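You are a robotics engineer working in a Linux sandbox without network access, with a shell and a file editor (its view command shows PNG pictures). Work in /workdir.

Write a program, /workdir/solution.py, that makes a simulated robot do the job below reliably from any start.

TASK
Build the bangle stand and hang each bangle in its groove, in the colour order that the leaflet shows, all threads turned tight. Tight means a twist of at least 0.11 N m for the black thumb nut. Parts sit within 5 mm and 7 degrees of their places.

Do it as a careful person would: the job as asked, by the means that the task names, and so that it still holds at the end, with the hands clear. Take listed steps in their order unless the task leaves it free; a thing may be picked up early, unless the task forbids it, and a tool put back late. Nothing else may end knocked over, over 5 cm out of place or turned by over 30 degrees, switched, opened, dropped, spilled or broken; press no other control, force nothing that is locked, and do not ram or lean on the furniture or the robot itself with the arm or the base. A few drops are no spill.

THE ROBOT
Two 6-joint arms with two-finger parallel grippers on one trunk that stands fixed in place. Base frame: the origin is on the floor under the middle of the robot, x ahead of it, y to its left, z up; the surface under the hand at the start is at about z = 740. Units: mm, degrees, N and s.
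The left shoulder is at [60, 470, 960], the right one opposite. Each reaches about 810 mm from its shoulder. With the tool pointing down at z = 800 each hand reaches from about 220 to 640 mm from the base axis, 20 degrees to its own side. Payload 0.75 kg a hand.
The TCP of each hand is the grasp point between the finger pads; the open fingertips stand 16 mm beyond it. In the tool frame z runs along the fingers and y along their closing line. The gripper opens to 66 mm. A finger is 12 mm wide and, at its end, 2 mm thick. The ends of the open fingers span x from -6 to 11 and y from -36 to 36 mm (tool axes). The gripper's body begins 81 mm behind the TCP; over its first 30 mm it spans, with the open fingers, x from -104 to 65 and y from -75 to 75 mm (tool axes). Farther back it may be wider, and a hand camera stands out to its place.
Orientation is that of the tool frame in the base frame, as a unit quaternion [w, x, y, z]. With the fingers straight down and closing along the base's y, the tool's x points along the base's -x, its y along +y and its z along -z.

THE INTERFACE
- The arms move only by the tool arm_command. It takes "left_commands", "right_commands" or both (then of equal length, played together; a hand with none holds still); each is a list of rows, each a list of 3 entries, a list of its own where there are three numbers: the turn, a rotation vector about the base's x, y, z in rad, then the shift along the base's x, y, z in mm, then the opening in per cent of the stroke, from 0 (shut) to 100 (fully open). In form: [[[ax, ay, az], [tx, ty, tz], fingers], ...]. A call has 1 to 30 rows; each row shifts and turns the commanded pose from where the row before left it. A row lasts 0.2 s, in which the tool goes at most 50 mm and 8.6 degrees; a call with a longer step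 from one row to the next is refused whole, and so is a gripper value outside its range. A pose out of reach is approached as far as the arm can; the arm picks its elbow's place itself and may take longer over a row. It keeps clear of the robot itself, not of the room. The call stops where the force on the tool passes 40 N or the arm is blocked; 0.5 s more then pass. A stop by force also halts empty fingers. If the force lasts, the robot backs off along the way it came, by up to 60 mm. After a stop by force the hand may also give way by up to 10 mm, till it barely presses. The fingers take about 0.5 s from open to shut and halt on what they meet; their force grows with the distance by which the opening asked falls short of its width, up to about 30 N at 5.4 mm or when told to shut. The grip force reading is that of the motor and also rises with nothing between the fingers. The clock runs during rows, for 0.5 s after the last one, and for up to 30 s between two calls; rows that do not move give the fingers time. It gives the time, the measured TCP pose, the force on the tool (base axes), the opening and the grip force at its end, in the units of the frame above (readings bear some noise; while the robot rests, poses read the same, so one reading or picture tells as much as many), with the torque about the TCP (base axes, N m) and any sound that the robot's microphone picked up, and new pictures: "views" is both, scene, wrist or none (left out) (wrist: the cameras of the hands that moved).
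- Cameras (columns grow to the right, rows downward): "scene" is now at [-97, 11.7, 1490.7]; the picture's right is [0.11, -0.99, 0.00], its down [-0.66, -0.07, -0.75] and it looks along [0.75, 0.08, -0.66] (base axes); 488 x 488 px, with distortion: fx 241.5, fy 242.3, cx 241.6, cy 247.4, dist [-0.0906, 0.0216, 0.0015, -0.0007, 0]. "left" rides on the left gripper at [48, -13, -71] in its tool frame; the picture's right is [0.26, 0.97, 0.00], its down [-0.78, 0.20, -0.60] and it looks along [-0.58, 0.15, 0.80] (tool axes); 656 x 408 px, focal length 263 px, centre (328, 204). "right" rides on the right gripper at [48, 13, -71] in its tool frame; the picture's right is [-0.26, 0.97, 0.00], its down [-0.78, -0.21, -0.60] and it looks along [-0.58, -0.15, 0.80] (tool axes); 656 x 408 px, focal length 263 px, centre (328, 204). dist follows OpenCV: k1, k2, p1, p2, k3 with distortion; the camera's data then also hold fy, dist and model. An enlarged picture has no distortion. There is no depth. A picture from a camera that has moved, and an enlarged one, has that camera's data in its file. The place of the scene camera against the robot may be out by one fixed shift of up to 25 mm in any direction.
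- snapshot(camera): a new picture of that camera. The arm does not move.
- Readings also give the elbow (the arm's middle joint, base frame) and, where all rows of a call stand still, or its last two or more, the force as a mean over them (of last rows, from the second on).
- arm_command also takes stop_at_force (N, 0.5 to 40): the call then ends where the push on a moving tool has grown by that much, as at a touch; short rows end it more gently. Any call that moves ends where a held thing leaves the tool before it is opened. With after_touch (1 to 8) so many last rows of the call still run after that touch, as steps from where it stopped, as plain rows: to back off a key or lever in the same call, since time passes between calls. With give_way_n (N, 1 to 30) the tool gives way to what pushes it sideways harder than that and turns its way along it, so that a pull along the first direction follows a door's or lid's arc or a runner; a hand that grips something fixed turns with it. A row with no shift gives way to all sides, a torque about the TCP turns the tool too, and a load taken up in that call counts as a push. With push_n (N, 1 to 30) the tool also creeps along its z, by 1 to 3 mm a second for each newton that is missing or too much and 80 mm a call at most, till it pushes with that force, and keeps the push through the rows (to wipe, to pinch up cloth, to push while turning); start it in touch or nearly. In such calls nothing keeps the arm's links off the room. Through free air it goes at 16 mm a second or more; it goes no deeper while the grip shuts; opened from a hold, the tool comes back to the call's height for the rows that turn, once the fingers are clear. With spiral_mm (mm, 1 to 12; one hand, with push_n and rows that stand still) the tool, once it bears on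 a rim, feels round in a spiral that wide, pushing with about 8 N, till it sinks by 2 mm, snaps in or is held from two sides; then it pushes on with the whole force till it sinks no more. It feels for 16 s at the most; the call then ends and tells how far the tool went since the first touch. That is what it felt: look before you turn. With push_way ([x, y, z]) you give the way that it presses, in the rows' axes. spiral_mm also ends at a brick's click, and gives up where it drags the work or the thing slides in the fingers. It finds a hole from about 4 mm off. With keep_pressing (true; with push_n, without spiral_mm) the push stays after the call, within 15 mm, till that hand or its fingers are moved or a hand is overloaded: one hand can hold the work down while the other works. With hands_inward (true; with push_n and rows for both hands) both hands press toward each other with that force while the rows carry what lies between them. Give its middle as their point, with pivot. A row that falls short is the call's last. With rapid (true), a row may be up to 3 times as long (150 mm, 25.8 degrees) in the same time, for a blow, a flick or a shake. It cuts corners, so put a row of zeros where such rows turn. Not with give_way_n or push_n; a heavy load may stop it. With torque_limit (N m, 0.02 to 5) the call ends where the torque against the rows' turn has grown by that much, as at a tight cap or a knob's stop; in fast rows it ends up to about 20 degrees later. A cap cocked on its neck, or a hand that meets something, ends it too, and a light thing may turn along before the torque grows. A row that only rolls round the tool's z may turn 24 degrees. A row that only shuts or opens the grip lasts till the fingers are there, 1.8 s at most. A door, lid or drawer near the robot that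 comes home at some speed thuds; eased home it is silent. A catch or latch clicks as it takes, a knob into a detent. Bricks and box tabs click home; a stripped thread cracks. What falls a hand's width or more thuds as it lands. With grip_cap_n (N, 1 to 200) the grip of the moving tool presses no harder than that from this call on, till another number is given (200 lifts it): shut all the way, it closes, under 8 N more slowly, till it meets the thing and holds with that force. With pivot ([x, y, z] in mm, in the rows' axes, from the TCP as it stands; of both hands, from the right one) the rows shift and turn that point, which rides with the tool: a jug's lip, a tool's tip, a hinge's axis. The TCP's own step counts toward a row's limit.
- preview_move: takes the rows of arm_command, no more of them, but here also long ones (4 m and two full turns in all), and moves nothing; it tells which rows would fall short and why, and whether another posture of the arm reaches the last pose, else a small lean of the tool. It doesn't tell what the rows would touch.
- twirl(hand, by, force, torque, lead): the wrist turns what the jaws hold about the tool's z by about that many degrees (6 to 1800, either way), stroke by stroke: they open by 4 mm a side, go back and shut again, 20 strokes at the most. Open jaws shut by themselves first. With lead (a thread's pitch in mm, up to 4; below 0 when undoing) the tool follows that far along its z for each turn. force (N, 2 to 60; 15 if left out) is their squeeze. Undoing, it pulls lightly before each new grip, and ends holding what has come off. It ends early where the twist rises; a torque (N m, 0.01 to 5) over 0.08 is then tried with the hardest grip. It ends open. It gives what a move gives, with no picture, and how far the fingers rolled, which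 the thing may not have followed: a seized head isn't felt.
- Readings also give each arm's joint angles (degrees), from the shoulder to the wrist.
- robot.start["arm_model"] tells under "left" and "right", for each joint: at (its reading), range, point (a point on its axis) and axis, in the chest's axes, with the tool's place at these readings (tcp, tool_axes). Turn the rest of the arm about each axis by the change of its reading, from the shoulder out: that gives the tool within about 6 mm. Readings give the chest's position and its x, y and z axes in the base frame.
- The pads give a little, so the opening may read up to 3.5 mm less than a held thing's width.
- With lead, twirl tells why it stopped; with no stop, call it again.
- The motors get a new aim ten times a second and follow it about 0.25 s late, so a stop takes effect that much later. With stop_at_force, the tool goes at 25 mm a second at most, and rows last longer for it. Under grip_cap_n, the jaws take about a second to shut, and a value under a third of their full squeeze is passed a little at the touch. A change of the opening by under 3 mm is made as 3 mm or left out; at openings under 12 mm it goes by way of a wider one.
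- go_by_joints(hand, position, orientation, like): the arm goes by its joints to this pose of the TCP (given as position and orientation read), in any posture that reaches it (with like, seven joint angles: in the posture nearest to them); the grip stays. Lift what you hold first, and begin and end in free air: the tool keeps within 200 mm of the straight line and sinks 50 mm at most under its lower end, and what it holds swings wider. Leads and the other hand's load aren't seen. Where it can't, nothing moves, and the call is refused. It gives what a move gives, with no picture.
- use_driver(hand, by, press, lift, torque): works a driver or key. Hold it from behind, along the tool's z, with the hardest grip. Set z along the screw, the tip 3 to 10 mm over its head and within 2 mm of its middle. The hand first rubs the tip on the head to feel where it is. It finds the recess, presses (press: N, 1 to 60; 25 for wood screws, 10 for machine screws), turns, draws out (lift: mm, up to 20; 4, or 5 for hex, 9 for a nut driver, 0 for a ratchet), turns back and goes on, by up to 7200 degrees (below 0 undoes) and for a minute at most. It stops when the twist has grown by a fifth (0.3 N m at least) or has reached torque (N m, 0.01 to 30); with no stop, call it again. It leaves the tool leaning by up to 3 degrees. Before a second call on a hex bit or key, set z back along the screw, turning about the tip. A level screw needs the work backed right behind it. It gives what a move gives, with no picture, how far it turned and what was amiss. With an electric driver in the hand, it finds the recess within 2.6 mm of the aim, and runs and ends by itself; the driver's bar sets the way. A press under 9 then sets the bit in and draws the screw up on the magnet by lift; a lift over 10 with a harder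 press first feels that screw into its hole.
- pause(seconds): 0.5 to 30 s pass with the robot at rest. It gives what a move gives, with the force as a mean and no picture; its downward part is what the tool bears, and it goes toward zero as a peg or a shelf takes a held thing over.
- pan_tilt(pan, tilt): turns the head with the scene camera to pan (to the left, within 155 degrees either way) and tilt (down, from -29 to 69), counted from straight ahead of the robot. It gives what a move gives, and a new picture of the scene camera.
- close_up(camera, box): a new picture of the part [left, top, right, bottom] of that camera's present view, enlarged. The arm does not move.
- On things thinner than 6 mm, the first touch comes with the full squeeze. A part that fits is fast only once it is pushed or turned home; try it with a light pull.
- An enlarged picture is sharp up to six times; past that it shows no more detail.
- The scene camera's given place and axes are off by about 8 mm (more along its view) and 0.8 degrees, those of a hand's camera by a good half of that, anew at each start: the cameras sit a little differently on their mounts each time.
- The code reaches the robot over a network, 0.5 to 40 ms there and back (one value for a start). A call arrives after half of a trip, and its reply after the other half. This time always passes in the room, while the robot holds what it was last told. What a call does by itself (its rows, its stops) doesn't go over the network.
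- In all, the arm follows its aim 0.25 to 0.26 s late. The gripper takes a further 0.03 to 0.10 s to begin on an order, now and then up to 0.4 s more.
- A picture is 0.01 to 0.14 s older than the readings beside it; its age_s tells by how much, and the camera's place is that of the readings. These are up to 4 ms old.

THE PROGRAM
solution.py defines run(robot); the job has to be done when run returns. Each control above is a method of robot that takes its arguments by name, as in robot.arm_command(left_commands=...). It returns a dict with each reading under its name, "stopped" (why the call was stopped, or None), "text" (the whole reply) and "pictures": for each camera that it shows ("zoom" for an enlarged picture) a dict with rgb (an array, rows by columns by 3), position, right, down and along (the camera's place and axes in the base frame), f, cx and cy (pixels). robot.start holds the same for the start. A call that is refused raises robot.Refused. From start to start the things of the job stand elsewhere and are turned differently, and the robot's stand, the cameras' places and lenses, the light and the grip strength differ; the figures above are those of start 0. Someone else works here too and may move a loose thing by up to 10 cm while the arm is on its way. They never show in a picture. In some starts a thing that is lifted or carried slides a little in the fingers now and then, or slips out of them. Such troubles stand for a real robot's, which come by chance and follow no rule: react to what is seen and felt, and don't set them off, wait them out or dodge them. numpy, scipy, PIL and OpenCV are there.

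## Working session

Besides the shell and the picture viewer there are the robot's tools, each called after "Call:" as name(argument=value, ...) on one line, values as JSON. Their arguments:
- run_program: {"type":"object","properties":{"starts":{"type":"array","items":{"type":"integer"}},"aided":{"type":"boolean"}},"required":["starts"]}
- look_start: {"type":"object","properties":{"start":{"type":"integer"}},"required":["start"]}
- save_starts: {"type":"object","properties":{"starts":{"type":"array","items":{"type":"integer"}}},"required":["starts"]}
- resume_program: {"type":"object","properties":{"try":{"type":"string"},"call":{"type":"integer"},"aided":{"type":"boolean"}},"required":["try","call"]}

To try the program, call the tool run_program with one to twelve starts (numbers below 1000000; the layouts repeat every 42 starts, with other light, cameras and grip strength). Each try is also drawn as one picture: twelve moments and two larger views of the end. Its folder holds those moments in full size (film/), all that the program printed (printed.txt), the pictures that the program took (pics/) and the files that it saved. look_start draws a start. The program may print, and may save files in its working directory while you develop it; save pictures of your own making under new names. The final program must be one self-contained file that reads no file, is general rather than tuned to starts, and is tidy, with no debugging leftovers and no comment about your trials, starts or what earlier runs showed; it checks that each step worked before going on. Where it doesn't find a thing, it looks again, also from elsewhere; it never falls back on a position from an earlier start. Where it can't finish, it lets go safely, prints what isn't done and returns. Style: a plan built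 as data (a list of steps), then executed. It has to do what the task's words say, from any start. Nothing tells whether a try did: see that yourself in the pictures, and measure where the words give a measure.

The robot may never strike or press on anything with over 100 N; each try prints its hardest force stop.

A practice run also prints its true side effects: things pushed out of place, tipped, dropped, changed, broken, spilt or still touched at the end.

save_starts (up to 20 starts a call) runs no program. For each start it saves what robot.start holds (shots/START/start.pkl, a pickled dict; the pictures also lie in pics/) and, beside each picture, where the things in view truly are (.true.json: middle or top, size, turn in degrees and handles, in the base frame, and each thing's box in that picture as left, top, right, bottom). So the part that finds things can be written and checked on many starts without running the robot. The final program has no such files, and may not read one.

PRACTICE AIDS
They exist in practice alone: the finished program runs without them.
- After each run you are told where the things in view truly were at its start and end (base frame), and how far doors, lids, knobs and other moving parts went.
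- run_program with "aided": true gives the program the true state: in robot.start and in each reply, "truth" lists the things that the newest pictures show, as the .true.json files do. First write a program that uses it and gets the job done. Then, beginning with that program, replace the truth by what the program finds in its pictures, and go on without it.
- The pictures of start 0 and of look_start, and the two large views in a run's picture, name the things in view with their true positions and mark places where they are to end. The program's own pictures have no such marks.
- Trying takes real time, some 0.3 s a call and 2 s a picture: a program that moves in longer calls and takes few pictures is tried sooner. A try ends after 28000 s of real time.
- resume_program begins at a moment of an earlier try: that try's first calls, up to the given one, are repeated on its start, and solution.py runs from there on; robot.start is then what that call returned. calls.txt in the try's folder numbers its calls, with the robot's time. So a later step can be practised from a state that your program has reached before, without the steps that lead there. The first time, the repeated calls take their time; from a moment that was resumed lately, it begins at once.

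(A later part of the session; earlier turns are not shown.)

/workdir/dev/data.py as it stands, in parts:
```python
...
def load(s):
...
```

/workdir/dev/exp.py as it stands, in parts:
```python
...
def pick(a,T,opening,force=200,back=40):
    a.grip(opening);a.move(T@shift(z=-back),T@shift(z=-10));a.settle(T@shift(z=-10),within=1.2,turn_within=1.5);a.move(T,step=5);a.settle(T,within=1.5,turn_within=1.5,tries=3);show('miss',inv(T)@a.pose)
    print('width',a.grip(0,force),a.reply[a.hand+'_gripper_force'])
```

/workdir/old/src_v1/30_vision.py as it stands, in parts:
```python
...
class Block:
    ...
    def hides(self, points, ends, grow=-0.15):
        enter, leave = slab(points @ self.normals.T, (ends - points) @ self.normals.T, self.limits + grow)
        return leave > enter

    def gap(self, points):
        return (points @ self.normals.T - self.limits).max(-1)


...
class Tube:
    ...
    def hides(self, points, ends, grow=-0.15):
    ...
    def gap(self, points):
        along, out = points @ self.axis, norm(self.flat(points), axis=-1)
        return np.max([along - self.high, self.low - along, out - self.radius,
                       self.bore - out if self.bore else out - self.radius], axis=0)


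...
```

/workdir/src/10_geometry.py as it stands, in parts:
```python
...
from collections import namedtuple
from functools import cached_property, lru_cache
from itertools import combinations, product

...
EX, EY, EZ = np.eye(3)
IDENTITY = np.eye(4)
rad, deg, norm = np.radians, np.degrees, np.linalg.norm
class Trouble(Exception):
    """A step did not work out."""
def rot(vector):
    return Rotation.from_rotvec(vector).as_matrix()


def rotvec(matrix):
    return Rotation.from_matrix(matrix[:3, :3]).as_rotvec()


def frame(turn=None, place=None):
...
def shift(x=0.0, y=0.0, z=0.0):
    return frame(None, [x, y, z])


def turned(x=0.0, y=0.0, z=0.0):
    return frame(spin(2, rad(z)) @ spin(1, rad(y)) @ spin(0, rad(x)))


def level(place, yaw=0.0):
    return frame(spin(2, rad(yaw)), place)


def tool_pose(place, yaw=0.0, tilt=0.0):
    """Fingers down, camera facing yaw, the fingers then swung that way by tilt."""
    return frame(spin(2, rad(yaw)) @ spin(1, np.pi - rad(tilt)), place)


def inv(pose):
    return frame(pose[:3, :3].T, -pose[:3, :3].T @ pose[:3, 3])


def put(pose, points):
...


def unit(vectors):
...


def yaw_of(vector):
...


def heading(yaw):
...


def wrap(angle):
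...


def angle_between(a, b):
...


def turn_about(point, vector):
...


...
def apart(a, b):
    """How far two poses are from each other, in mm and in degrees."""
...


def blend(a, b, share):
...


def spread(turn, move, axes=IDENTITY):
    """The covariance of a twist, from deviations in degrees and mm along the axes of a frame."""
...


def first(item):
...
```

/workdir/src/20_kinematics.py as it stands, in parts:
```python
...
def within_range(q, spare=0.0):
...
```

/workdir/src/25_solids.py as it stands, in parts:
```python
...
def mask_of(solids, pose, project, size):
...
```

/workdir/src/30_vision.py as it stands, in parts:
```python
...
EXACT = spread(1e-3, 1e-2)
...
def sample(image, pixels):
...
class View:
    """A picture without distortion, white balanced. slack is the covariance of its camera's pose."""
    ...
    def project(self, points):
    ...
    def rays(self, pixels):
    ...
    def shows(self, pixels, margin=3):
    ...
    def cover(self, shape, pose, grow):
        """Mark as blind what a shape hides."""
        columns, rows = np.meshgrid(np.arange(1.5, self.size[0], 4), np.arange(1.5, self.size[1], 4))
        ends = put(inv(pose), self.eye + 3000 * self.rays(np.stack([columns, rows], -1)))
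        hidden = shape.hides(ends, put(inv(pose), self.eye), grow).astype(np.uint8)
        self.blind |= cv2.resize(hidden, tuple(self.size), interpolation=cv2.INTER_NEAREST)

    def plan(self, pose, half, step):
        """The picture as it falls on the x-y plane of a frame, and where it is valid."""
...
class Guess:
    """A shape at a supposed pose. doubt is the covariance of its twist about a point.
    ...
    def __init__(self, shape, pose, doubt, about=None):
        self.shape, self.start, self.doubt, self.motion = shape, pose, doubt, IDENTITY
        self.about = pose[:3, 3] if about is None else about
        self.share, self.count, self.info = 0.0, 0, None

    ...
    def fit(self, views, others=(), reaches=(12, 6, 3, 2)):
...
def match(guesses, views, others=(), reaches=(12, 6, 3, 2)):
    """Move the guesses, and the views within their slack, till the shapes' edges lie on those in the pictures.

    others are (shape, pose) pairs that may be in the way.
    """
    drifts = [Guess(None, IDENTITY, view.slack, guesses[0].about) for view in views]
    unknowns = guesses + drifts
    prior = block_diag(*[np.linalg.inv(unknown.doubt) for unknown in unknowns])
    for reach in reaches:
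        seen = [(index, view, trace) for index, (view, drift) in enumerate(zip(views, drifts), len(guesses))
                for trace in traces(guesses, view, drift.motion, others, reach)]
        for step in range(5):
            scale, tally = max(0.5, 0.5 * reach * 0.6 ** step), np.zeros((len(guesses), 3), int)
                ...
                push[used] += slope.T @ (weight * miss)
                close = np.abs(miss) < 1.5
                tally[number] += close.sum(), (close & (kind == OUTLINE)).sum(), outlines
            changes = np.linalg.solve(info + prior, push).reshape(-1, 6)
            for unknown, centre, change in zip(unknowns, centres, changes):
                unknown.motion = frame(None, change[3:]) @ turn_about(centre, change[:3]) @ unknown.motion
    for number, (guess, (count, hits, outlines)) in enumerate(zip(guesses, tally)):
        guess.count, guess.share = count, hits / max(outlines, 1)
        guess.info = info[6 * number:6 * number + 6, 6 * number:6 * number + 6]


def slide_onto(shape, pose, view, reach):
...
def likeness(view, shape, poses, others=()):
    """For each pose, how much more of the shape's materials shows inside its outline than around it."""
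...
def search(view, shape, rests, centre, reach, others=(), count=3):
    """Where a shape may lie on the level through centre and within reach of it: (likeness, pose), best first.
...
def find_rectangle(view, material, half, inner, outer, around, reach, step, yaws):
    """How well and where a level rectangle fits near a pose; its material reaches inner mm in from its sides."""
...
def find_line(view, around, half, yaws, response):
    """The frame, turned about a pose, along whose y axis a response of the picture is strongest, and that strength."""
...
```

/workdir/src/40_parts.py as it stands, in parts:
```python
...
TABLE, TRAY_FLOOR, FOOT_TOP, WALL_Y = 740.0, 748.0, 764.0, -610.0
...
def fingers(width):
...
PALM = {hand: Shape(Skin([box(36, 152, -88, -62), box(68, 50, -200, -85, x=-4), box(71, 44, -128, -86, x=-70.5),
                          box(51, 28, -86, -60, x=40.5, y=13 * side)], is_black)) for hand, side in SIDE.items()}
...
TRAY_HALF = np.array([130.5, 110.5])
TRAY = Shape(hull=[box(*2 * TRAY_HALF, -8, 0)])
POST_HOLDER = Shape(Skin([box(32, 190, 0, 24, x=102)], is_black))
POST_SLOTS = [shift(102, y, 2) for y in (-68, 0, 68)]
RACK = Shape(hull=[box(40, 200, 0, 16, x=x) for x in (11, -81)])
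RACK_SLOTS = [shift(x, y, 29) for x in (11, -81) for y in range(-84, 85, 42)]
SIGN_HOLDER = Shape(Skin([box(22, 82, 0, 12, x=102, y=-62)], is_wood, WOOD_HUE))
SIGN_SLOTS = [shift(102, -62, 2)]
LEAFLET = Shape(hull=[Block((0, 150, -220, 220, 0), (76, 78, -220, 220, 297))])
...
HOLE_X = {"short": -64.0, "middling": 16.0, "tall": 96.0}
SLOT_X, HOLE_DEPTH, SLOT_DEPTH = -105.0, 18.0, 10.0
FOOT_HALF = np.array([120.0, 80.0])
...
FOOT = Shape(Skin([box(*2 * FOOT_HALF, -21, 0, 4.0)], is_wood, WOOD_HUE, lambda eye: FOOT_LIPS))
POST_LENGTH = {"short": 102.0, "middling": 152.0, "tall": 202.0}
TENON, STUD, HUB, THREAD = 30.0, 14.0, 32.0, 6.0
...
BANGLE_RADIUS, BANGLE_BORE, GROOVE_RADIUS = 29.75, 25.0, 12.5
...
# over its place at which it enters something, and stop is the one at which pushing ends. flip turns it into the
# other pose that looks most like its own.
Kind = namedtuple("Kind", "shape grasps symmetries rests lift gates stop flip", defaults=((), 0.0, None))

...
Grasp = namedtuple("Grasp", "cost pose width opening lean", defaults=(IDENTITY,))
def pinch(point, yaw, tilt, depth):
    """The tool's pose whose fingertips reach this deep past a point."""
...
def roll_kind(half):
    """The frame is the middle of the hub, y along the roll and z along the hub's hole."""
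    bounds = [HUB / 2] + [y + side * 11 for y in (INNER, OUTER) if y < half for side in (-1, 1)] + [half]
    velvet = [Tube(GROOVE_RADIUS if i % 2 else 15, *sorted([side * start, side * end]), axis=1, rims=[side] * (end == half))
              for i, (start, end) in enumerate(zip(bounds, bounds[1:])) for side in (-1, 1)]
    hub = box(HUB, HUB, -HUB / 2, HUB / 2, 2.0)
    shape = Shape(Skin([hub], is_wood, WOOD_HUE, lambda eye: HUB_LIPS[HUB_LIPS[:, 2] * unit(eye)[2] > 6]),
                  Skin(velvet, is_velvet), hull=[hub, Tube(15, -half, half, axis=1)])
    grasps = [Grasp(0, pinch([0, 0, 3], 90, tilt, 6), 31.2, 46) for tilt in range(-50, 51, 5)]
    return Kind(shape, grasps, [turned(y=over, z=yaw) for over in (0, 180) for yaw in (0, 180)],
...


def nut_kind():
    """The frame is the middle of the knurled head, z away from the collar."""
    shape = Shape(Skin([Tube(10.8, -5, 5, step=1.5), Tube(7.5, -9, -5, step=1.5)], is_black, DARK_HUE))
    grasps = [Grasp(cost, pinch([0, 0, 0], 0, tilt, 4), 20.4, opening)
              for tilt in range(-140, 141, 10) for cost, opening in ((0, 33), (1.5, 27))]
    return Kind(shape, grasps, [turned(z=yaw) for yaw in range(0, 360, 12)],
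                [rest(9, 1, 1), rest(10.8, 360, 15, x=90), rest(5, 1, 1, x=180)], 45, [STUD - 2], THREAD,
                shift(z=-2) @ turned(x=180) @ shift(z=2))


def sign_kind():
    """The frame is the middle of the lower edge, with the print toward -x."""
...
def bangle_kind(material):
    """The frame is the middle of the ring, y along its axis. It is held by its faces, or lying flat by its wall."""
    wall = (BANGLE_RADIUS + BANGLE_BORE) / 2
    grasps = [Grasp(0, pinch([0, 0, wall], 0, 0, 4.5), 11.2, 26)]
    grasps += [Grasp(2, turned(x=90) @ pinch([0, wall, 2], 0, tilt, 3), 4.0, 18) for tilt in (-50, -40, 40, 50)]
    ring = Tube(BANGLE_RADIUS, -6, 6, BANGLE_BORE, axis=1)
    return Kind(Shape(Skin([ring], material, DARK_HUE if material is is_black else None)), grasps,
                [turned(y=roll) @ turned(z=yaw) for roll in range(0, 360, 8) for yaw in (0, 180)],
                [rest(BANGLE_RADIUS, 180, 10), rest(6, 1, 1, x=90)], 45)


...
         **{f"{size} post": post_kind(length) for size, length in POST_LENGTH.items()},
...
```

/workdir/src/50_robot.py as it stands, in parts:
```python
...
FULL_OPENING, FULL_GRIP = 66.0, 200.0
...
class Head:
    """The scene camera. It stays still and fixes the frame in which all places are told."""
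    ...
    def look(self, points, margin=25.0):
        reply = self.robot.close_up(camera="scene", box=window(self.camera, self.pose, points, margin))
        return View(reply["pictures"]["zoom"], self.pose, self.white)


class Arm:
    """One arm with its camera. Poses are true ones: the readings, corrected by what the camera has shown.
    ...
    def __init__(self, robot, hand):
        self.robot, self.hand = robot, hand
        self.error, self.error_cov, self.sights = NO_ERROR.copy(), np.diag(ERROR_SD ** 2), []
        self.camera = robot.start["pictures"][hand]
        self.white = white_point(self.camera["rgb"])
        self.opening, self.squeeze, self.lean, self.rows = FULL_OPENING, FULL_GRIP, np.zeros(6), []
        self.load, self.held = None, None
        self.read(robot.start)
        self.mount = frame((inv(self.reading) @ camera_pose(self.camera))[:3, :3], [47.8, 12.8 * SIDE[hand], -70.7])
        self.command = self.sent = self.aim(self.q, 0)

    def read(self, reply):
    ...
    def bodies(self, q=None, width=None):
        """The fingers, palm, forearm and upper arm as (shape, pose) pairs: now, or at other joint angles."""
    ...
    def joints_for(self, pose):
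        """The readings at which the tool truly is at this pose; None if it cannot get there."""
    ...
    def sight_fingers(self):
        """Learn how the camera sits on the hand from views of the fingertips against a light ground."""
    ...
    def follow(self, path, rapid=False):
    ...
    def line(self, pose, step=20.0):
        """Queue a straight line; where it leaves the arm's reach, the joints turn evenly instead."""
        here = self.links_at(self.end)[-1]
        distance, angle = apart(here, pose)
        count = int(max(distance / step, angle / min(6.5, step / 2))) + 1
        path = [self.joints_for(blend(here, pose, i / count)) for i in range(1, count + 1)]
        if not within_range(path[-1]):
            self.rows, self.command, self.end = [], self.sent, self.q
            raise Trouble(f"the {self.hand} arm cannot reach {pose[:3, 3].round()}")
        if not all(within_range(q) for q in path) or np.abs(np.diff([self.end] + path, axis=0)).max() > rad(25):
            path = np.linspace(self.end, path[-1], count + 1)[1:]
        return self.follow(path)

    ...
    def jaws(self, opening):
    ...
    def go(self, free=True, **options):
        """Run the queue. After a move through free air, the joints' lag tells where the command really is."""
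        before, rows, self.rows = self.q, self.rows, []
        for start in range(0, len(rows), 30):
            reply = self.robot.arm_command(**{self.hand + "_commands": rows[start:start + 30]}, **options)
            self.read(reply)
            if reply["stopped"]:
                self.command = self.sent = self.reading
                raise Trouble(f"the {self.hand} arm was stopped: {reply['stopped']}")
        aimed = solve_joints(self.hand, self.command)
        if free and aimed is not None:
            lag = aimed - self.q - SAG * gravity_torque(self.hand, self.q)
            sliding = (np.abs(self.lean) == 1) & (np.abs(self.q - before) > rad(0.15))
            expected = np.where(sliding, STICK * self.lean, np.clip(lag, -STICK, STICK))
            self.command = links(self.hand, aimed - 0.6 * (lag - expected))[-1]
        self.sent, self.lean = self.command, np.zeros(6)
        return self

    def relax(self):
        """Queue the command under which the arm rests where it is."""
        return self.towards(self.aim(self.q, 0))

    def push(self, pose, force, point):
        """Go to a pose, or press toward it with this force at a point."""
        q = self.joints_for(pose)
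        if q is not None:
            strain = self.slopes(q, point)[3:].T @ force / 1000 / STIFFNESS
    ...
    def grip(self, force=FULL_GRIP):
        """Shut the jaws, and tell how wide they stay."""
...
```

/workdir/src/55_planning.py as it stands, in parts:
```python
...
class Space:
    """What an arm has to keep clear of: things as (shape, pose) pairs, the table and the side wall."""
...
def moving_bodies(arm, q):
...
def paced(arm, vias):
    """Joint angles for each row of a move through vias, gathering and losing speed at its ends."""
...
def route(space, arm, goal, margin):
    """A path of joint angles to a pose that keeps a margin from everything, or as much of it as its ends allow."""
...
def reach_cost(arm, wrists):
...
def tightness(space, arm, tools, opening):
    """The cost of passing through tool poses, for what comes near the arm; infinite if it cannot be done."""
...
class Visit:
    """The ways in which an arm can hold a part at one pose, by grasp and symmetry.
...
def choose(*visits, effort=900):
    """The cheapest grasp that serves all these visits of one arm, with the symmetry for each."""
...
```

```bash
cd /workdir; python - <<'E'
p='src/40_parts.py';s=open(p).read()
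s=s.replace('''# other pose that looks most like its own.
Kind = namedtuple("Kind", "shape grasps symmetries rests lift gates stop flip", defaults=((), 0.0, None))''','''# other pose that looks most like its own. A round part has an axis.
Kind = namedtuple("Kind", "shape grasps symmetries rests lift gates stop flip axis", defaults=((), 0.0, None, None))''')
s=s.replace('''                [rest(HUB / 2, 180, 5), rest(HUB / 2, 180, 5, y=90)], 55, [TENON + STUD, TENON])''','''                [rest(HUB / 2, 180, 5)], 55, [TENON + STUD, TENON], flip=turned(y=90))''')
s=s.replace('''                [rest(9, 1, 1), rest(10.8, 360, 15, x=90), rest(5, 1, 1, x=180)], 45, [STUD - 2], THREAD,
                shift(z=-2) @ turned(x=180) @ shift(z=2))''','''                [rest(9, 1, 1), rest(10.8, 360, 15, x=90)], 45, [STUD - 2], THREAD,
                shift(z=-2) @ turned(x=180) @ shift(z=2), EZ)''')
s=s.replace("rest(6, 1, 1, x=90)], 45)","rest(6, 1, 1, x=90)], 45, axis=EY)")
s=s.replace("4.5), 11.2, 26)]","4.5), 11.2, 25)]")
s=s.replace('''KINDS = {"foot": Kind(FOOT, [], [IDENTITY], [], 0), "sign": sign_kind(), "nut": nut_kind(),''','''def foot_kind():
    """It is too heavy to carry about. It is slid, pinched between an end face and the nearest hole."""
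    grasps = [Grasp(cost + (tilt / 40) ** 2, pinch([x, 0, 0], yaw, tilt, 7 - abs(tilt) / 20), width, width + 13)
              for x, width, cost in ((-96.1, 46.8, 0), (112.1, 14.8, 0.5))
              for yaw in (-90, 90) for tilt in range(-30, 31, 15)]
    return Kind(FOOT, grasps, [IDENTITY], [], 0)


def likest(kind, pose, wanted):
    """Of the poses in which a part looks as it does in this one, the nearest to the one wanted."""
    pose = max((pose @ symmetry for symmetry in kind.symmetries), key=lambda twin: (twin * wanted)[:3, :3].sum())
    return pose if kind.axis is None else pose @ frame(rot(kind.axis * (kind.axis @ rotvec(inv(pose) @ wanted))))


KINDS = {"foot": foot_kind(), "sign": sign_kind(), "nut": nut_kind(),''')
s+='''
# The leaflet. Each tier has a post, a roll, and bangles in the grooves from the viewer's left to right.
GROOVES = (OUTER, INNER, -INNER, -OUTER)
TIERS = {"low": ("short", "long", ("red", "orange", "yellow", "green")),
         "middle": ("middling", "long", ("teal", "blue", "purple", "pink")),
         "top": ("tall", "short", (None, "white", "black", None))}

# A place takes a kind of part, at an offset from the part in another place.
Place = namedtuple("Place", "part parent offset")
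PLACES = {
    "sign": Place("sign", "foot", shift(SLOT_X, 0, -SLOT_DEPTH)),
    **{f"{post} post": Place(f"{post} post", "foot", shift(HOLE_X[post], 0, -HOLE_DEPTH))
       for post, _, _ in TIERS.values()},
    **{f"{tier} roll": Place(f"{roll} roll", f"{post} post", shift(z=POST_LENGTH[post] - STUD - TENON + HUB / 2))
       for tier, (post, roll, _) in TIERS.items()},
    **{f"{tier} nut": Place("nut", f"{post} post", shift(z=POST_LENGTH[post] - 3))
       for tier, (post, _, _) in TIERS.items()},
    **{f"{colour} bangle": Place(f"{colour} bangle", f"{tier} roll", shift(0, y, GROOVE_RADIUS - BANGLE_BORE))
       for distance in (INNER, OUTER) for tier, (_, _, colours) in TIERS.items()
       for colour, y in zip(colours, GROOVES) if colour and abs(y) == distance},
}
HOVER = 20.0     # how far a part waits before the place where it goes in or on


def on_foot(name):
    """The pose of a place in the foot's frame."""
    return IDENTITY if name == "foot" else on_foot(PLACES[name].parent) @ PLACES[name].offset


def way_in(name):
    """In a place's own frame, where the part's way ends while it is held, and where that way begins."""
    place = PLACES[name]
    kind = KINDS[place.part]
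    if kind.gates:
        return kind.stop * EZ, (kind.gates[0] + HOVER) * EZ
    groove, end = place.offset[1, 3], KINDS[PLACES[place.parent].part].shape.corners[:, 1].max()
    centred = (BANGLE_BORE - GROOVE_RADIUS + 1.5) * EZ
    return centred, centred + (np.sign(groove) * (end + HOVER + 2) - groove) * EY
'''
open(p,'w').write(s)

p='src/30_vision.py';s=open(p).read()
s=s.replace('''        """Mark as blind what a shape hides."""
''','''        """Mark as blind what a shape hides."""
        ray = put(pose, shape.middle) - self.eye
        span = np.arcsin(min(1.0, shape.radius / norm(ray))) + np.arctan(norm(self.size) / 2 / self.f)
        if angle_between(ray, self.rays(self.size / 2)) > deg(span) + 5:
            return
''')
s=s.replace('''    others are (shape, pose) pairs that may be in the way.
    """''','''    others are (shape, pose) pairs that may be in the way. Returns, for each view, the motion that takes true
    places to where that view shows them.
    """''')
s=s.replace('''        guess.info = info[6 * number:6 * number + 6, 6 * number:6 * number + 6]
''','''        guess.info = info[6 * number:6 * number + 6, 6 * number:6 * number + 6]
    return [drift.motion for drift in drifts]
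''')
s=s.replace("self.share, self.count, self.info = 0.0, 0, None","self.share, self.count, self.info = 0.0, 0, None")
open(p,'w').write(s)

p='src/50_robot.py';s=open(p).read()
s=s.replace('''        self.load, self.held = None, None
''','''        self.load, self.held, self.grasp = None, None, None
''')
s=s.replace('''            if reply["stopped"]:
                self.command = self.sent = self.reading
                raise Trouble(f"the {self.hand} arm was stopped: {reply['stopped']}")
''','''            if reply["stopped"]:
                self.command = self.sent = self.reading
                raise Trouble(f"the {self.hand} arm was stopped: {reply['stopped']}")
''')
s=s.replace('''        self.sent, self.lean = self.command, np.zeros(6)
        return self
''','''        self.sent, self.lean = self.command, np.zeros(6)
        if self.load and not self.holds():
            raise Trouble(f"the {self.load.name} has slipped out of the {self.hand} hand")
        return self

    def holds(self):
        return self.opening == 0 and self.width > 0.3 * self.grasp.width

    def cancel(self):
        self.rows, self.command, self.end = [], self.sent, self.q
''')
s=s.replace('''            self.rows, self.command, self.end = [], self.sent, self.q
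            raise Trouble(f"the {self.hand} arm cannot reach''','''            self.cancel()
            raise Trouble(f"the {self.hand} arm cannot reach''')
s=s.replace("        return View(reply[\"pictures\"][\"zoom\"], self.pose, self.white)","        return View(reply[\"pictures\"][\"zoom\"], self.pose, self.white)")
open(p,'w').write(s)
E
cat > src/57_sliding.py <<'E'


class TopView:
    """Maps of the table: how high things stand around a spot, and how far the nearest one is."""

    STEP, CORNER, SIZE = 2.0, np.array([100.0, -700.0]), (450, 700)

    def __init__(self, things):
        heights = np.full(self.SIZE[::-1], TABLE, np.float32)
        for shape, pose in things:
            for solid in shape.hull:
                top = put(pose, solid.corners)[:, 2].max()
                heights[(mask_of([solid], pose, self.pixels, self.SIZE) > 0) & (heights < top)] = top
        bare = heights == TABLE
        self.room = self.STEP * (ndimage.distance_transform_edt(bare) - ndimage.distance_transform_edt(~bare))
        self.heights = cv2.dilate(heights, cv2.getStructuringElement(cv2.MORPH_ELLIPSE, (25, 25)))

    def pixels(self, points):
        return (points[..., :2] - self.CORNER) / self.STEP

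    def at(self, layer, points):
        index = np.clip(self.pixels(points) + 0.5, 0, np.subtract(self.SIZE, 1)).astype(int)
        return layer[index[..., 1], index[..., 0]]


class FootMap:
    """The poses that the foot can be slid to, on a grid of x, y and yaw through its present pose."""

    GRID, HERE, STEP = (35, 41, 65), (26, 20, 32), np.array([10, 10, 7.5])
    STROKE_COST, STROKES = 2.0, 3

    def __init__(self, bench):
        self.bench, self.top, pose = bench, TopView(bench.things(bench.foot)), bench.foot.pose
        self.origin = np.r_[pose[:2, 3], yaw_of(pose[:3, 0])] - self.HERE * self.STEP
        self.cells = np.indices(self.GRID).reshape(3, -1).T
        self.cells = self.cells[self.top.at(self.top.room, self.spots([0, 0, 0]))[:, 0] > FOOT_HALF[1] - 15]
        corners = FOOT.corners[4:]
        rim = np.vstack([np.linspace(a, b, 16, endpoint=False) for a, b in zip(corners, np.roll(corners, 1, 0))])
        room = self.top.at(self.top.room, self.spots(rim)).min(1)
        inset = put(inv(bench.edge), self.spots(corners))[..., 0].min(1)
        steps = np.abs(self.cells - self.HERE).max(1)
        free = ((room >= np.minimum(9, room[steps.argmin()] + 2 * steps - 3))
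                & (inset >= min(-35, inset[steps.argmin()] - 1)))
        self.cells, self.room, self.inset = self.cells[free], room[free], inset[free]

    def spots(self, points, chosen=slice(None)):
        """Where points of the foot are, at each of its poses."""
        x, y, yaw = (self.origin + self.cells[chosen] * self.STEP).T[..., None]
        u, v, w = np.reshape(points, (-1, 3)).T
        cos, sin = np.cos(rad(yaw)), np.sin(rad(yaw))
        return np.stack([x + cos * u - sin * v, y + sin * u + cos * v, FOOT_TOP + w + 0 * x], -1)

    def spread_out(self, values, rest):
        out = np.full(self.GRID, rest)
        out[tuple(self.cells.T)] = values
        return out

    def awkwardness(self):
        """For each pose, how hard it is to build the stand there."""
        cost = (np.maximum(14 - self.room, 0) / 4) ** 2 + (np.maximum(5 - self.inset, 0) / 14) ** 2
        cost += 0.02 * norm(self.cells - self.HERE, axis=1)
        tall = TopView([(shape, pose) for shape, pose in self.bench.fixtures if shape in (RACK, LEAFLET)])
        tilts = rad(np.arange(-55, 56, 11))
        for name, place in PLACES.items():
            kind, point = KINDS[place.part], put(on_foot(name), way_in(name)[1])
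            arm = self.bench.arm_near(next(part for part in self.bench.parts if part.name == place.part).seen)
            length, lean = HAND + kind.grasps[0].pose[2, 3].clip(12), EY if kind.gates else EX
            if "post" in name:
                point, length = point + (length - HAND) * EZ, HAND
            wrists = self.spots(point + length * (np.outer(np.sin(tilts), lean) + np.outer(np.cos(tilts), EZ)))
            cost += 0.4 * (reach_cost(arm, wrists) + (tilts / rad(35)) ** 2).min(1).clip(None, 40)
            if place.part == "nut":
                wrist = self.spots(on_foot(name)[:3, 3] + (HAND + 25) * EZ)[:, 0]
                reach = np.min([norm(wrist - arm.shoulder, axis=1) for arm in self.bench.arms], axis=0)
                cost += (np.maximum(reach - 560, 0) / 20) ** 2
            elif not kind.gates and point[2] < 80:
                cost += 0.5 * (np.maximum(60 - tall.at(tall.room, self.spots(point))[:, 0], 0) / 15) ** 2
        return self.spread_out(cost, np.inf)

    def regions(self, arm, grasp):
        """The connected sets of poses in which an arm can hold the foot with a grasp, and those with room to spare."""
        wrist, point, ahead = np.moveaxis(self.spots(put(grasp.pose, [-HAND * EZ, [0, 0, 0], -EX])), 1, 0)
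        outward, reach = unit((wrist - arm.shoulder) * [1, 1, 0]), norm(wrist - arm.shoulder, axis=1)
        facing = (unit((ahead - point) * [1, 1, 0]) * outward).sum(1)
        good = (reach < LONGEST_REACH - 10) & (facing > -0.82) & (((wrist - point) * outward).sum(1) < 0.3 * HAND)
        palm = put(grasp.pose, PALM[arm.hand].points)
        palm = self.spots(palm[np.unique((palm / 36).round(), axis=0, return_index=True)[1]], good)
        good[good] = (palm[..., 2] > self.top.at(self.top.heights, palm) + 8).all(1)
        labels, _ = ndimage.label(self.spread_out(good, False), np.ones((3, 3, 3)))
        return labels, self.spread_out(good & (reach < LONGEST_REACH - 22) & (facing > -0.72) & (self.room > 11), False)

    def strokes(self):
        """The first strokes of the plans that are better than leaving the foot be, best first."""
        value = self.awkwardness()
        present = value[self.HERE]
        options = [(arm, grasp, *self.regions(arm, grasp)) for arm in self.bench.arms for grasp in self.bench.foot.kind.grasps]
        for _ in range(self.STROKES - 1):
            later = value.copy()
            for _, grasp, labels, roomy in options:
                least = np.full(labels.max() + 1, np.inf)
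                np.minimum.at(least, labels[roomy], later[roomy])
                value[roomy] = np.minimum(value[roomy], least[labels[roomy]] + self.STROKE_COST + grasp.cost)
        distance = norm(np.moveaxis(np.indices(self.GRID), 0, -1) - self.HERE, axis=-1)
        plans = []
        for arm, grasp, labels, roomy in options:
            region = (labels == labels[self.HERE]) & (labels > 0)
            costs = np.where(region & (distance > 1.5), value + 0.01 * distance + 0.3 * ~roomy, np.inf)
            goal = np.unravel_index(costs.argmin(), self.GRID)
            plans.append((costs[goal] + self.STROKE_COST + grasp.cost, arm, grasp, region, goal))
        return [plan[1:] for plan in sorted(plans, key=first) if plan[0] < present]

    def path(self, region, goal):
        """The foot's poses on the way to a goal, keeping away from things."""
        toll = np.where(region, self.spread_out(1 + (np.maximum(22 - self.room, 0) / 7) ** 2, np.inf), np.inf)
        value = np.full(self.GRID, np.inf)
        value[goal] = 0
        for _ in range(sum(self.GRID)):
            value, before = np.minimum(value, ndimage.minimum_filter(value, 3) + toll), value
            if value[self.HERE] < np.inf and (value == before)[value <= value[self.HERE]].all():
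                break
        cells = [np.array(self.HERE)]
        while 0 < value[tuple(cells[-1])] < np.inf:
            around = np.clip(cells[-1] + np.indices((3, 3, 3)).reshape(3, -1).T - 1, 0, np.subtract(self.GRID, 1))
            cells.append(around[(value[tuple(around.T)] + 0.1 * norm(around - goal, axis=1)).argmin()])
        return [level([x, y, FOOT_TOP], yaw) for x, y, yaw in self.origin + np.array(cells[1:]) * self.STEP]
E
cat > src/60_bench.py <<'E'


# --------------------------------------------------------------- the bench

ON_TABLE = spread([0.02, 0.02, 4], [8, 8, 0.05])
LOOSE = spread([3, 3, 5], [4, 4, 3])
OWN_SLACK, WATCHER_SLACK, HEAD_SLACK = spread(0.4, 1.3), spread(0.3, 1.0), spread(0.15, 0.7)
SURE, LIKELY = 1.4, 1.15       # scores of a find: its likeness and the share of its outline, added
WORK_AREA = np.array([[x, y, TABLE] for x in (200, 850) for y in (-560, 560)])


def square(centre, half, height=0.0):
    return centre + np.array(list(product((-half, half), (-half, half), (0, height))))


def is_darker(colour):
    light = colour.min(-1)
    return light < 0.6 * np.percentile(light, 80)


def brightening(grey):
    rise = np.log((np.roll(grey, -2, 1) + 10) / (np.roll(grey, 2, 1) + 10))
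    return rise * (np.roll(grey, -3, 1) > 0.6 * np.percentile(grey, 80))


def dark_line(grey):
    return 1 - grey / np.maximum(np.minimum(np.roll(grey, 2, 1), np.roll(grey, -2, 1)), 30)


class Part:
    """A part of the job. pose is None while it is lost, and seen is where it last was; place is where it is mounted."""

    def __init__(self, name, seen):
        self.name, self.kind, self.shape = name, KINDS[name], KINDS[name].shape
        self.pose, self.seen, self.place = None, seen, None

    def lose(self, seen):
        self.pose, self.seen, self.place = None, seen, None


class Bench:
    """The robot, and what it knows of the things on the table."""

    def __init__(self, robot):
        self.head, self.arms = Head(robot), [Arm(robot, hand) for hand in SIDE]
        self.foot = Part("foot", WORK_AREA.mean(0))
        self.parts, self.fixtures, self.edge, self.watchers = [self.foot], [], None, set()

    def other(self, arm):
        return next(other for other in self.arms if other is not arm)

    def arm_near(self, point):
        return min(self.arms, key=lambda arm: norm(arm.shoulder - point))

    def mounted(self, name):
        return next((part for part in self.parts if part.place == name), None)

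    def target(self, name):
        return self.mounted(PLACES[name].parent).pose @ PLACES[name].offset

    def things(self, *without):
        without += tuple(arm.load for arm in self.arms)
        return self.fixtures + [(part.shape, part.pose) for part in self.parts
                                if part.pose is not None and part not in without]

    def ground(self, point):
        """The height of what there is to lie on at a point."""
        for shape, pose in self.things():
            if shape in (TRAY, FOOT) and (np.abs(put(inv(pose), point)[:2]) < shape.corners[2, :2]).all():
                return pose[2, 3]
        return TABLE

    # Getting about

    def space(self, arm, *without):
        return Space(self.things(*without) + self.other(arm).bodies())

    def travel(self, arm, pose, margin=20.0):
        path = route(self.space(arm), arm, pose, margin)
        self.watchers.discard(arm)
        arm.follow(path).go()

    def viewpoint(self, arm, target, options):
        """The first pose that is open to an arm, of those from which its camera sees a target below its fingers."""
        space = self.space(arm)
        for azimuth, elevation, distance in options:
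            pose = tool_pose([0, 0, 0], azimuth + 180, 74 - elevation)
            eye = target + distance * (np.cos(rad(elevation)) * heading(azimuth) + np.sin(rad(elevation)) * EZ)
            pose[:3, 3] = eye - put(pose, arm.mount[:3, 3])
            q = arm.joints_for(pose)
            if within_range(q, 6) and min(space.gap(*body) for body in moving_bodies(arm, q)) > 30:
                return pose
        raise Trouble(f"the {arm.hand} camera has nowhere to look from")

    def watch(self, arm):
        """Set an idle arm's camera where it sees the stand from the side, under the other hand."""
        if arm in self.watchers:
            return
        side, along = -SIDE[arm.hand], yaw_of(self.foot.pose[:3, 0])

        def cost(option):
            azimuth, elevation, distance = option
            blocked = max(0, 28 - abs(wrap(2 * (azimuth - along))) / 2)
            return abs(side * azimuth - 105) / 20 + blocked / 5 + abs(elevation - 30) / 8 + abs(distance - 420) / 60

        options = sorted(product(side * np.arange(75, 146, 10), (30, 38, 46), (350, 390, 420, 460)), key=cost)
        arm.opening = FULL_OPENING
        self.travel(arm, self.viewpoint(arm, put(self.foot.pose, [16, 0, 80]), options))
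        self.locate_foot()
        arm.sight(FOOT, self.foot.pose, self.things(self.foot) + self.other(arm).bodies())
        self.watchers.add(arm)

    def park(self, *arms):
        for arm in arms:
            if apart(arm.pose, PARK[arm.hand])[0] > 40:
                self.travel(arm, PARK[arm.hand])

    # Looking

    def look(self, camera, points, margin=25.0, slack=EXACT):
        view = camera.look(points, margin)
        view.slack = slack
        for arm in self.arms:
            for shape, pose in arm.bodies() if arm is not camera else []:
                view.cover(shape, pose, 1.5)
        return view

    def views(self, arm, points, margin):
        """Views from a working arm's own camera, the head and the other arm, if that is watching."""
        cameras = [(arm, OWN_SLACK), (self.head, HEAD_SLACK)]
        cameras += [(watcher, WATCHER_SLACK) for watcher in self.watchers if watcher is not arm]
        return [self.look(camera, points, margin, slack) for camera, slack in cameras]

    def search_foot(self, doubt):
        """A fit of the foot from scratch, with its holes and its slot where the picture is dark."""
        score, rough = find_rectangle(self.look(self.head, WORK_AREA, 0), is_wood, FOOT_HALF + 2, 200, 24,
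                                      shift(500, 0, FOOT_TOP - 6), (220, 300), 4.0, range(0, 180, 4))
        view, others = self.look(self.head, put(rough, FOOT.corners), 30), self.things(self.foot)
        pose = Guess(FOOT, shift(z=6) @ rough, doubt).fit([view], others, (24, 12, 6)).pose
        marks = [[x, 0, 0] for x in HOLE_X.values()] + [[SLOT_X, y, 0] for y in (-24, 0, 24)]
        pose = min((pose, pose @ turned(z=180)), key=lambda p: sample(view.image, view.project(put(p, marks))).mean())
        guess = Guess(FOOT, pose, doubt).fit([view], others, (8, 4, 3, 3))
        if score < 0.3 or guess.share < 0.55:
            raise Trouble("the foot is not in sight")
        return guess

    def locate_foot(self, expected=None):
        """Look whether the foot is where it should be, else search for it. What is mounted on it goes along."""
        expected = self.foot.pose if expected is None else expected
        view = self.look(self.head, put(expected, FOOT.corners), 20)
        guess = Guess(FOOT, expected, ON_TABLE).fit([view], self.things(self.foot), (14, 7, 3, 2))
        if guess.share < 0.5 and view.shows(view.project(put(expected, FOOT.points))).mean() > 0.3:
            guess = self.search_foot(ON_TABLE)
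        motion = level(guess.pose[:3, 3] * [1, 1, 0] + FOOT_TOP * EZ, yaw_of(guess.pose[:3, 0])) @ inv(self.foot.pose)
        if guess.share >= 0.5 and np.abs(put(motion, corners := put(self.foot.pose, FOOT.corners)) - corners).max() > 1:
            for part in self.parts:
                if part.place:
                    part.pose = motion @ part.pose

    def identify(self, part, view, near, reach, starts=()):
        """The score and the pose of the best fit of a part in a view, lying within reach of a point."""
        others, kind = self.things(part), part.kind
        centre = np.r_[near[:2], self.ground(near)]
        starts = list(starts) + [pose for _, pose in search(view, part.shape, kind.rests, centre, reach, others)]
        starts += [pose @ kind.flip for pose in starts if kind.flip is not None]
        guesses = [Guess(part.shape, pose, LOOSE).fit([view], others, (8, 4, 2)) for pose in starts]
        guesses = [guess for guess in guesses if guess.count > 12]
        if not guesses:
            return 0.0, None
        counts = np.array([guess.count for guess in guesses])
        scores = likeness(view, part.shape, [guess.pose for guess in guesses], others) + [g.share for g in guesses]
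        best = (scores + 0.3 * counts / counts.max()).argmax()
        return scores[best], guesses[best].pose

    def find(self, part, camera, centre, reach):
        """Search a square of the table for a part, with a closer look at whatever may be it."""
        centre, best = np.r_[centre[:2], (TABLE + TRAY_FLOOR) / 2], (LIKELY, None)
        view = self.look(camera, square(centre, reach, 30), 10)
        for _, rough in search(view, part.shape, part.kind.rests, centre, reach, self.things(part), 5):
            close = self.look(camera, put(rough, part.shape.corners), 25)
            best = max(best, self.identify(part, close, put(rough, part.shape.middle), 20), key=first)
            if best[0] > SURE:
                break
        part.pose = best[1]
        return part.pose is not None

    def seek(self, part):
        """Find a lost part: with the head near where it was and then all over, then with the hands' cameras."""
        self.park(*self.arms)
        self.locate_foot()
        tiles = [np.array([self.edge[0, 3] + x, y, TABLE]) for x in (130, 380) for y in (-390, -130, 130, 390)]
        tiles = [part.seen] + sorted(tiles, key=lambda tile: norm(tile - part.seen))
        if any(self.find(part, self.head, tile, 150) for tile in tiles):
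            return
        for tile in tiles[:5]:
            arm, target = self.arm_near(tile), np.r_[tile[:2], TABLE]
            azimuths = yaw_of(arm.shoulder - tile) + np.array([0, -30, 30])
            with suppress(Trouble):
                self.travel(arm, self.viewpoint(arm, target, product(azimuths, (65, 55, 45), (330, 400))))
                if self.find(part, arm, tile, 140):
                    return
            self.park(arm)

    def sight_part(self, arm, part):
        """Where an arm's own camera sees a part that it is about to take."""
        middle = put(part.pose, part.shape.middle)
        view = self.look(arm, put(part.pose, part.shape.corners), 18)
        guess = Guess(part.shape, part.pose, LOOSE).fit([view], self.things(part), (14, 8, 4, 2))
        if guess.share > 0.6 and (part.kind.flip is None or part.place):
            return guess.pose
        score, pose = self.identify(part, view, middle, 25, [guess.pose])
        if score < LIKELY - 0.25:
            part.lose(middle)
            raise Trouble(f"the {part.name} is no longer where it was")
        return likest(part.kind, pose, part.pose)

    def supports(self, name):
        """Guesses of the mounted parts by which a place is told."""
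        names = [PLACES[name].parent] + [name.replace("nut", "roll")] * (PLACES[name].part == "nut")
        doubts = {"foot": spread([0.02, 0.02, 0.5], [1, 1, 0.05]), "post": spread([1.5, 1.5, 1.5], 0.6), "roll": spread(2, 2)}
        parts = [self.mounted(support) for support in names]
        return parts, [Guess(part.shape, part.pose, doubts[part.name.split()[-1]]) for part in parts]

    def measure(self, arm, part, pose, name, doubt):
        """Fit a part near a place, together with what carries that place, in all cameras at once.

        Returns its guess, and the motion that takes true places to those of the arm's own camera.
        """
        parts, guesses = self.supports(name)
        guess = Guess(part.shape, pose, doubt, put(pose, part.shape.middle))
        entry = put(self.target(name), part.shape.corners[part.shape.corners[:, 2].argmin()] * EZ)
        points = np.vstack([put(pose, part.shape.corners), square(entry, 16, 20)])
        drifts = match([guess] + guesses, self.views(arm, points, 14), self.things(part, *parts), (14, 7, 3, 2))
        for support, fitted in zip(parts, guesses):
            if fitted.share > 0.3:
                support.pose = fitted.pose
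        return guess, drifts[0]

    def measure_load(self, arm, name):
        guess, _ = self.measure(arm, arm.load, arm.pose @ arm.held, name, spread(2.5, 2.5))
        if guess.share < 0.4:
            view = self.look(arm, put(guess.start, guess.shape.corners), 25)
            pose = Guess(guess.shape, guess.start, spread(10, 6), arm.pose[:3, 3]).fit([view], (), (30, 20, 10, 5, 3)).pose
            guess, _ = self.measure(arm, arm.load, pose, name, spread(2.5, 2.5))
        if guess.share < 0.25:
            raise Trouble(f"the {arm.load.name} is not seen in the {arm.hand} hand")
        arm.held = inv(arm.pose) @ guess.pose

    def misfit(self, name, height=0.0):
        """How far the part in a place is from it, or from a height over it, in mm and degrees."""
        part, target = self.mounted(name), self.target(name) @ shift(z=height)
        return apart(likest(part.kind, part.pose, target), target)

    def inspect(self, arm, name):
        """Measure the part in a place anew. Returns the motion from true places to those of the arm's camera."""
        part = self.mounted(name)
        guess, drift = self.measure(arm, part, part.pose, name, spread(3, 3))
        if guess.share < 0.3:
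            part.lose(part.pose[:3, 3])
            raise Trouble(f"the {part.name} is not in its place")
        part.pose = likest(part.kind, guess.pose, self.target(name))
        return drift
E
cat > src/70_skills.py <<'E'


# ------------------------------------------------------------ getting ready

def clear_view(bench):
    for arm in bench.arms:
        arm.follow(paced(arm, [arm.q, arm.joints_for(PARK[arm.hand])])).go()


def level_head(bench):
    """Find the foot, and correct the head's height and tilt so that the foot lies level on the table."""
    seen = bench.search_foot(spread([1, 1, 4], 20)).pose
    upright = turn_about(bench.head.pose[:3, 3], np.cross(seen[:3, 2], EZ))
    correction = shift(z=FOOT_TOP - (upright @ seen)[2, 3]) @ upright
    bench.head.pose, seen = correction @ bench.head.pose, correction @ seen
    bench.foot.pose, bench.foot.place = level(seen[:3, 3], yaw_of(seen[:3, 0])), "foot"


def find_tray(bench, overview, side):
    """A tray's pose, from its dark floor and then its wooden rim, and a view of it."""
    _, rough = find_rectangle(overview, is_darker, TRAY_HALF, 200, 25, shift(470, 300 * side, TRAY_FLOOR),
                              (150, 110), 4.0, range(-24, 25, 6))
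    view = bench.look(bench.head, square(rough[:3, 3], 150, 60), 20)
    _, pose = find_rectangle(view, is_wood, TRAY_HALF, 6, 6, level(rough[:3, 3]), 60, 2.0, range(-24, 25, 2))
    score, pose = find_rectangle(view, is_wood, TRAY_HALF, 5, 5, pose, 6, 1.5, np.arange(-1.5, 2, 0.5))
    if score < 0.1:
        raise Trouble("a tray is not in sight")
    return pose


def find_leaflet(overview, tray):
    """The leaflet stands behind a tray: its lower edge is a dark line, and its print is busy."""
    _, pose = find_line(overview, shift(tray[0, 3] + 240, tray[1, 3] + 40, TABLE), (110, 150), range(-12, 26), dark_line)
    colour, valid = overview.plan(pose @ turned(y=-75) @ shift(x=140), (110, 400), 4.0)
    busy = (np.abs(np.diff(colour.mean(-1), axis=1)).clip(0, 8) * valid[:, 1:]).mean(1)
    return pose @ shift(y=4 * np.convolve(busy, np.ones(100), "same").argmax() - 400)


def fill_slots(bench, parts, slots):
    """Tell which of these parts stands in which slot of a holder."""
    view = bench.look(bench.head, np.vstack([put(slot, part.shape.corners) for slot in slots for part in parts]), 15)
    scores = np.array([likeness(view, part.shape, slots, bench.things()) for part in parts])
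    for row, column in zip(*linear_sum_assignment(-scores)):
        parts[row].pose = slots[column]
    for part in parts:
        guess = Guess(part.shape, part.pose, spread(2, [2, 2, 1])).fit([view], bench.things(part), (6, 3, 2))
        part.pose = guess.pose if guess.share > 0.2 else None


def survey(bench):
    overview = bench.look(bench.head, WORK_AREA, 0)
    left, right = (find_tray(bench, overview, side) for side in (1, -1))
    _, bench.edge = find_line(overview, shift((left + right)[0, 3] / 2 - 220, 0, TABLE), (80, 300), range(-4, 5), brightening)
    bench.fixtures = [(TRAY, left), (POST_HOLDER, left), (TRAY, right), (RACK, right), (SIGN_HOLDER, right),
                      (LEAFLET, find_leaflet(overview, right))]
    trays = {"post": left, "roll": left, "bangle": right, "nut": right, "sign": right}
    bench.parts = [bench.foot] + [Part(place.part, trays[place.part.split()[-1]][:3, 3]) for place in PLACES.values()]
    for family, slots in (("post", POST_SLOTS), ("bangle", RACK_SLOTS), ("sign", SIGN_SLOTS)):
        fill_slots(bench, [part for part in bench.parts if part.name.endswith(family)],
                   [trays[family] @ slot for slot in slots])
    for part in bench.parts:
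        if part.pose is None:
            bench.find(part, bench.head, part.seen, 230)


def calibration_poses(bench, arm):
    """Poses in which a hand's camera sees the foot, with the joints as different as may be."""
    space, toward = bench.space(arm), yaw_of(bench.foot.pose[:3, 3] - arm.shoulder)
    for swing, tilt, height in ((0, 0, 1010), (-65, 12, 960), (-50, -22, 930), (0, 30, 900),
                                (55, -20, 960), (70, 20, 990), (20, -10, 900)):
        pose = tool_pose([0, 0, height], toward + swing, tilt)
        eye, sight = put(pose, arm.mount[:3, 3]), pose[:3, :3] @ unit([-0.33, 0, 1])
        pose[:2, 3] = (bench.foot.pose[:3, 3] - eye - sight * (FOOT_TOP - eye[2]) / sight[2])[:2]
        for nearer in range(0, 200, 10):
            option = shift(*-nearer * heading(toward)) @ pose
            q = arm.joints_for(option)
            if within_range(q, 8) and min(space.gap(*body) for body in moving_bodies(arm, q)) >= ROOMY:
                yield option
                break


def calibrate(bench, hand):
    """Learn where an arm and its camera truly are, from views of its fingers and of the foot."""
    arm = next(arm for arm in bench.arms if arm.hand == hand)
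    for number, pose in enumerate(calibration_poses(bench, arm)):
        bench.travel(arm, pose, 40.0)
        if number == 0:
            arm.sight_fingers()
        bench.locate_foot()
        arm.sight(FOOT, bench.foot.pose, bench.things(bench.foot))
    bench.park(arm)
    if sum(q is not None for q, *_ in arm.sights) < 4:
        raise Trouble(f"the {hand} camera does not see the foot")


def reach_in(arm, tool, grasp, force=FULL_GRIP):
    """Close in on a grasp from the standoff, and shut the jaws on it."""
    for back, step in ((13, 15), (0, 5)):
        pose = tool @ shift(z=-back)
        arm.line(pose, step).go().settle(pose, within=1.3, turn_within=1.5, tries=3)
    width = arm.grip(force)
    if not -min(2.5, 0.7 * grasp.width) < width - grasp.width < (3 if grasp.lean is IDENTITY else 7):
        let_go(arm, grasp.opening)
        raise Trouble(f"the {arm.hand} hand closed to {width:.0f} mm instead of {grasp.width:.0f}")


def let_go(arm, opening, back=STANDOFF):
    """Take all strain off, open the jaws and draw back."""
    arm.load = None
    arm.relax().jaws(opening).go(free=False)
    poses = [arm.pose @ shift(z=-share * back) for share in (1, 0.7, 0.4)]
    arm.line(next((pose for pose in poses if within_range(arm.joints_for(pose))), arm.pose), 10).go()


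def slide_foot(bench, arm, grasp, path):
    """Pull the foot along a path. It trails the soft arm, so each pull is reckoned from where it has got to."""
    bench.park(bench.other(arm))
    arm.opening = grasp.opening
    bench.travel(arm, bench.foot.pose @ grasp.pose @ shift(z=-STANDOFF))
    planned = bench.foot.pose
    bench.locate_foot()
    guess = Guess(FOOT, bench.foot.pose, spread(1, 3)).fit([arm.look()], bench.things(bench.foot))
    if guess.share < 0.4 or apart(planned, bench.foot.pose)[0] > 8:
        raise Trouble("the foot is no longer where it was")
    reach_in(arm, guess.pose @ grasp.pose, grasp)
    hold, lead = inv(bench.foot.pose) @ arm.pose, bench.foot.pose
    for goal in path[1:-1:2] + 2 * path[-1:]:
        before, lead = lead, goal @ inv(bench.foot.pose) @ lead
        count = int(max(np.divide(apart(before, lead), (10, 5)))) + 1
        joints = [arm.joints_for(blend(before, lead, (i + 1) / count) @ hold) for i in range(count)]
        if not all(within_range(q) for q in joints) or max(np.divide(apart(lead, goal), (45, 22))) > 1:
            break
        arm.follow(joints).go(free=False)
        trailing = arm.pose @ inv(hold)
        bench.locate_foot(level(np.r_[trailing[:2, 3], FOOT_TOP], yaw_of(trailing[:3, 0])))
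    let_go(arm, grasp.opening)


def bring_foot(bench):
    """Slide and turn the foot to where both arms can work over it."""
    for part in bench.parts:
        if part.pose is None:
            bench.seek(part)
    for _ in range(6):
        bench.locate_foot()
        floor = FootMap(bench)
        for arm, grasp, region, goal in floor.strokes():
            tool = bench.foot.pose @ grasp.pose
            if tightness(Space(bench.things(bench.foot)), arm, [tool, tool @ shift(z=-STANDOFF)], grasp.opening) < np.inf:
                slide_foot(bench, arm, grasp, floor.path(region, goal))
                break
        else:
            return


# ---------------------------------------------------------------- assembly

def pick_visit(bench, arm, part, pose):
    way = part.kind.lift * EZ if part.kind.gates or not part.place else 8 * EZ
    return Visit(Space(bench.things(part)), arm, pose, way, part.kind.symmetries, part.kind.grasps, taking=True)


def place_visit(bench, arm, part, name, grasps):
    end, start = put(target := bench.target(name), way_in(name))
    return Visit(Space(bench.things(part)), arm, frame(target[:3, :3], end), start - end,
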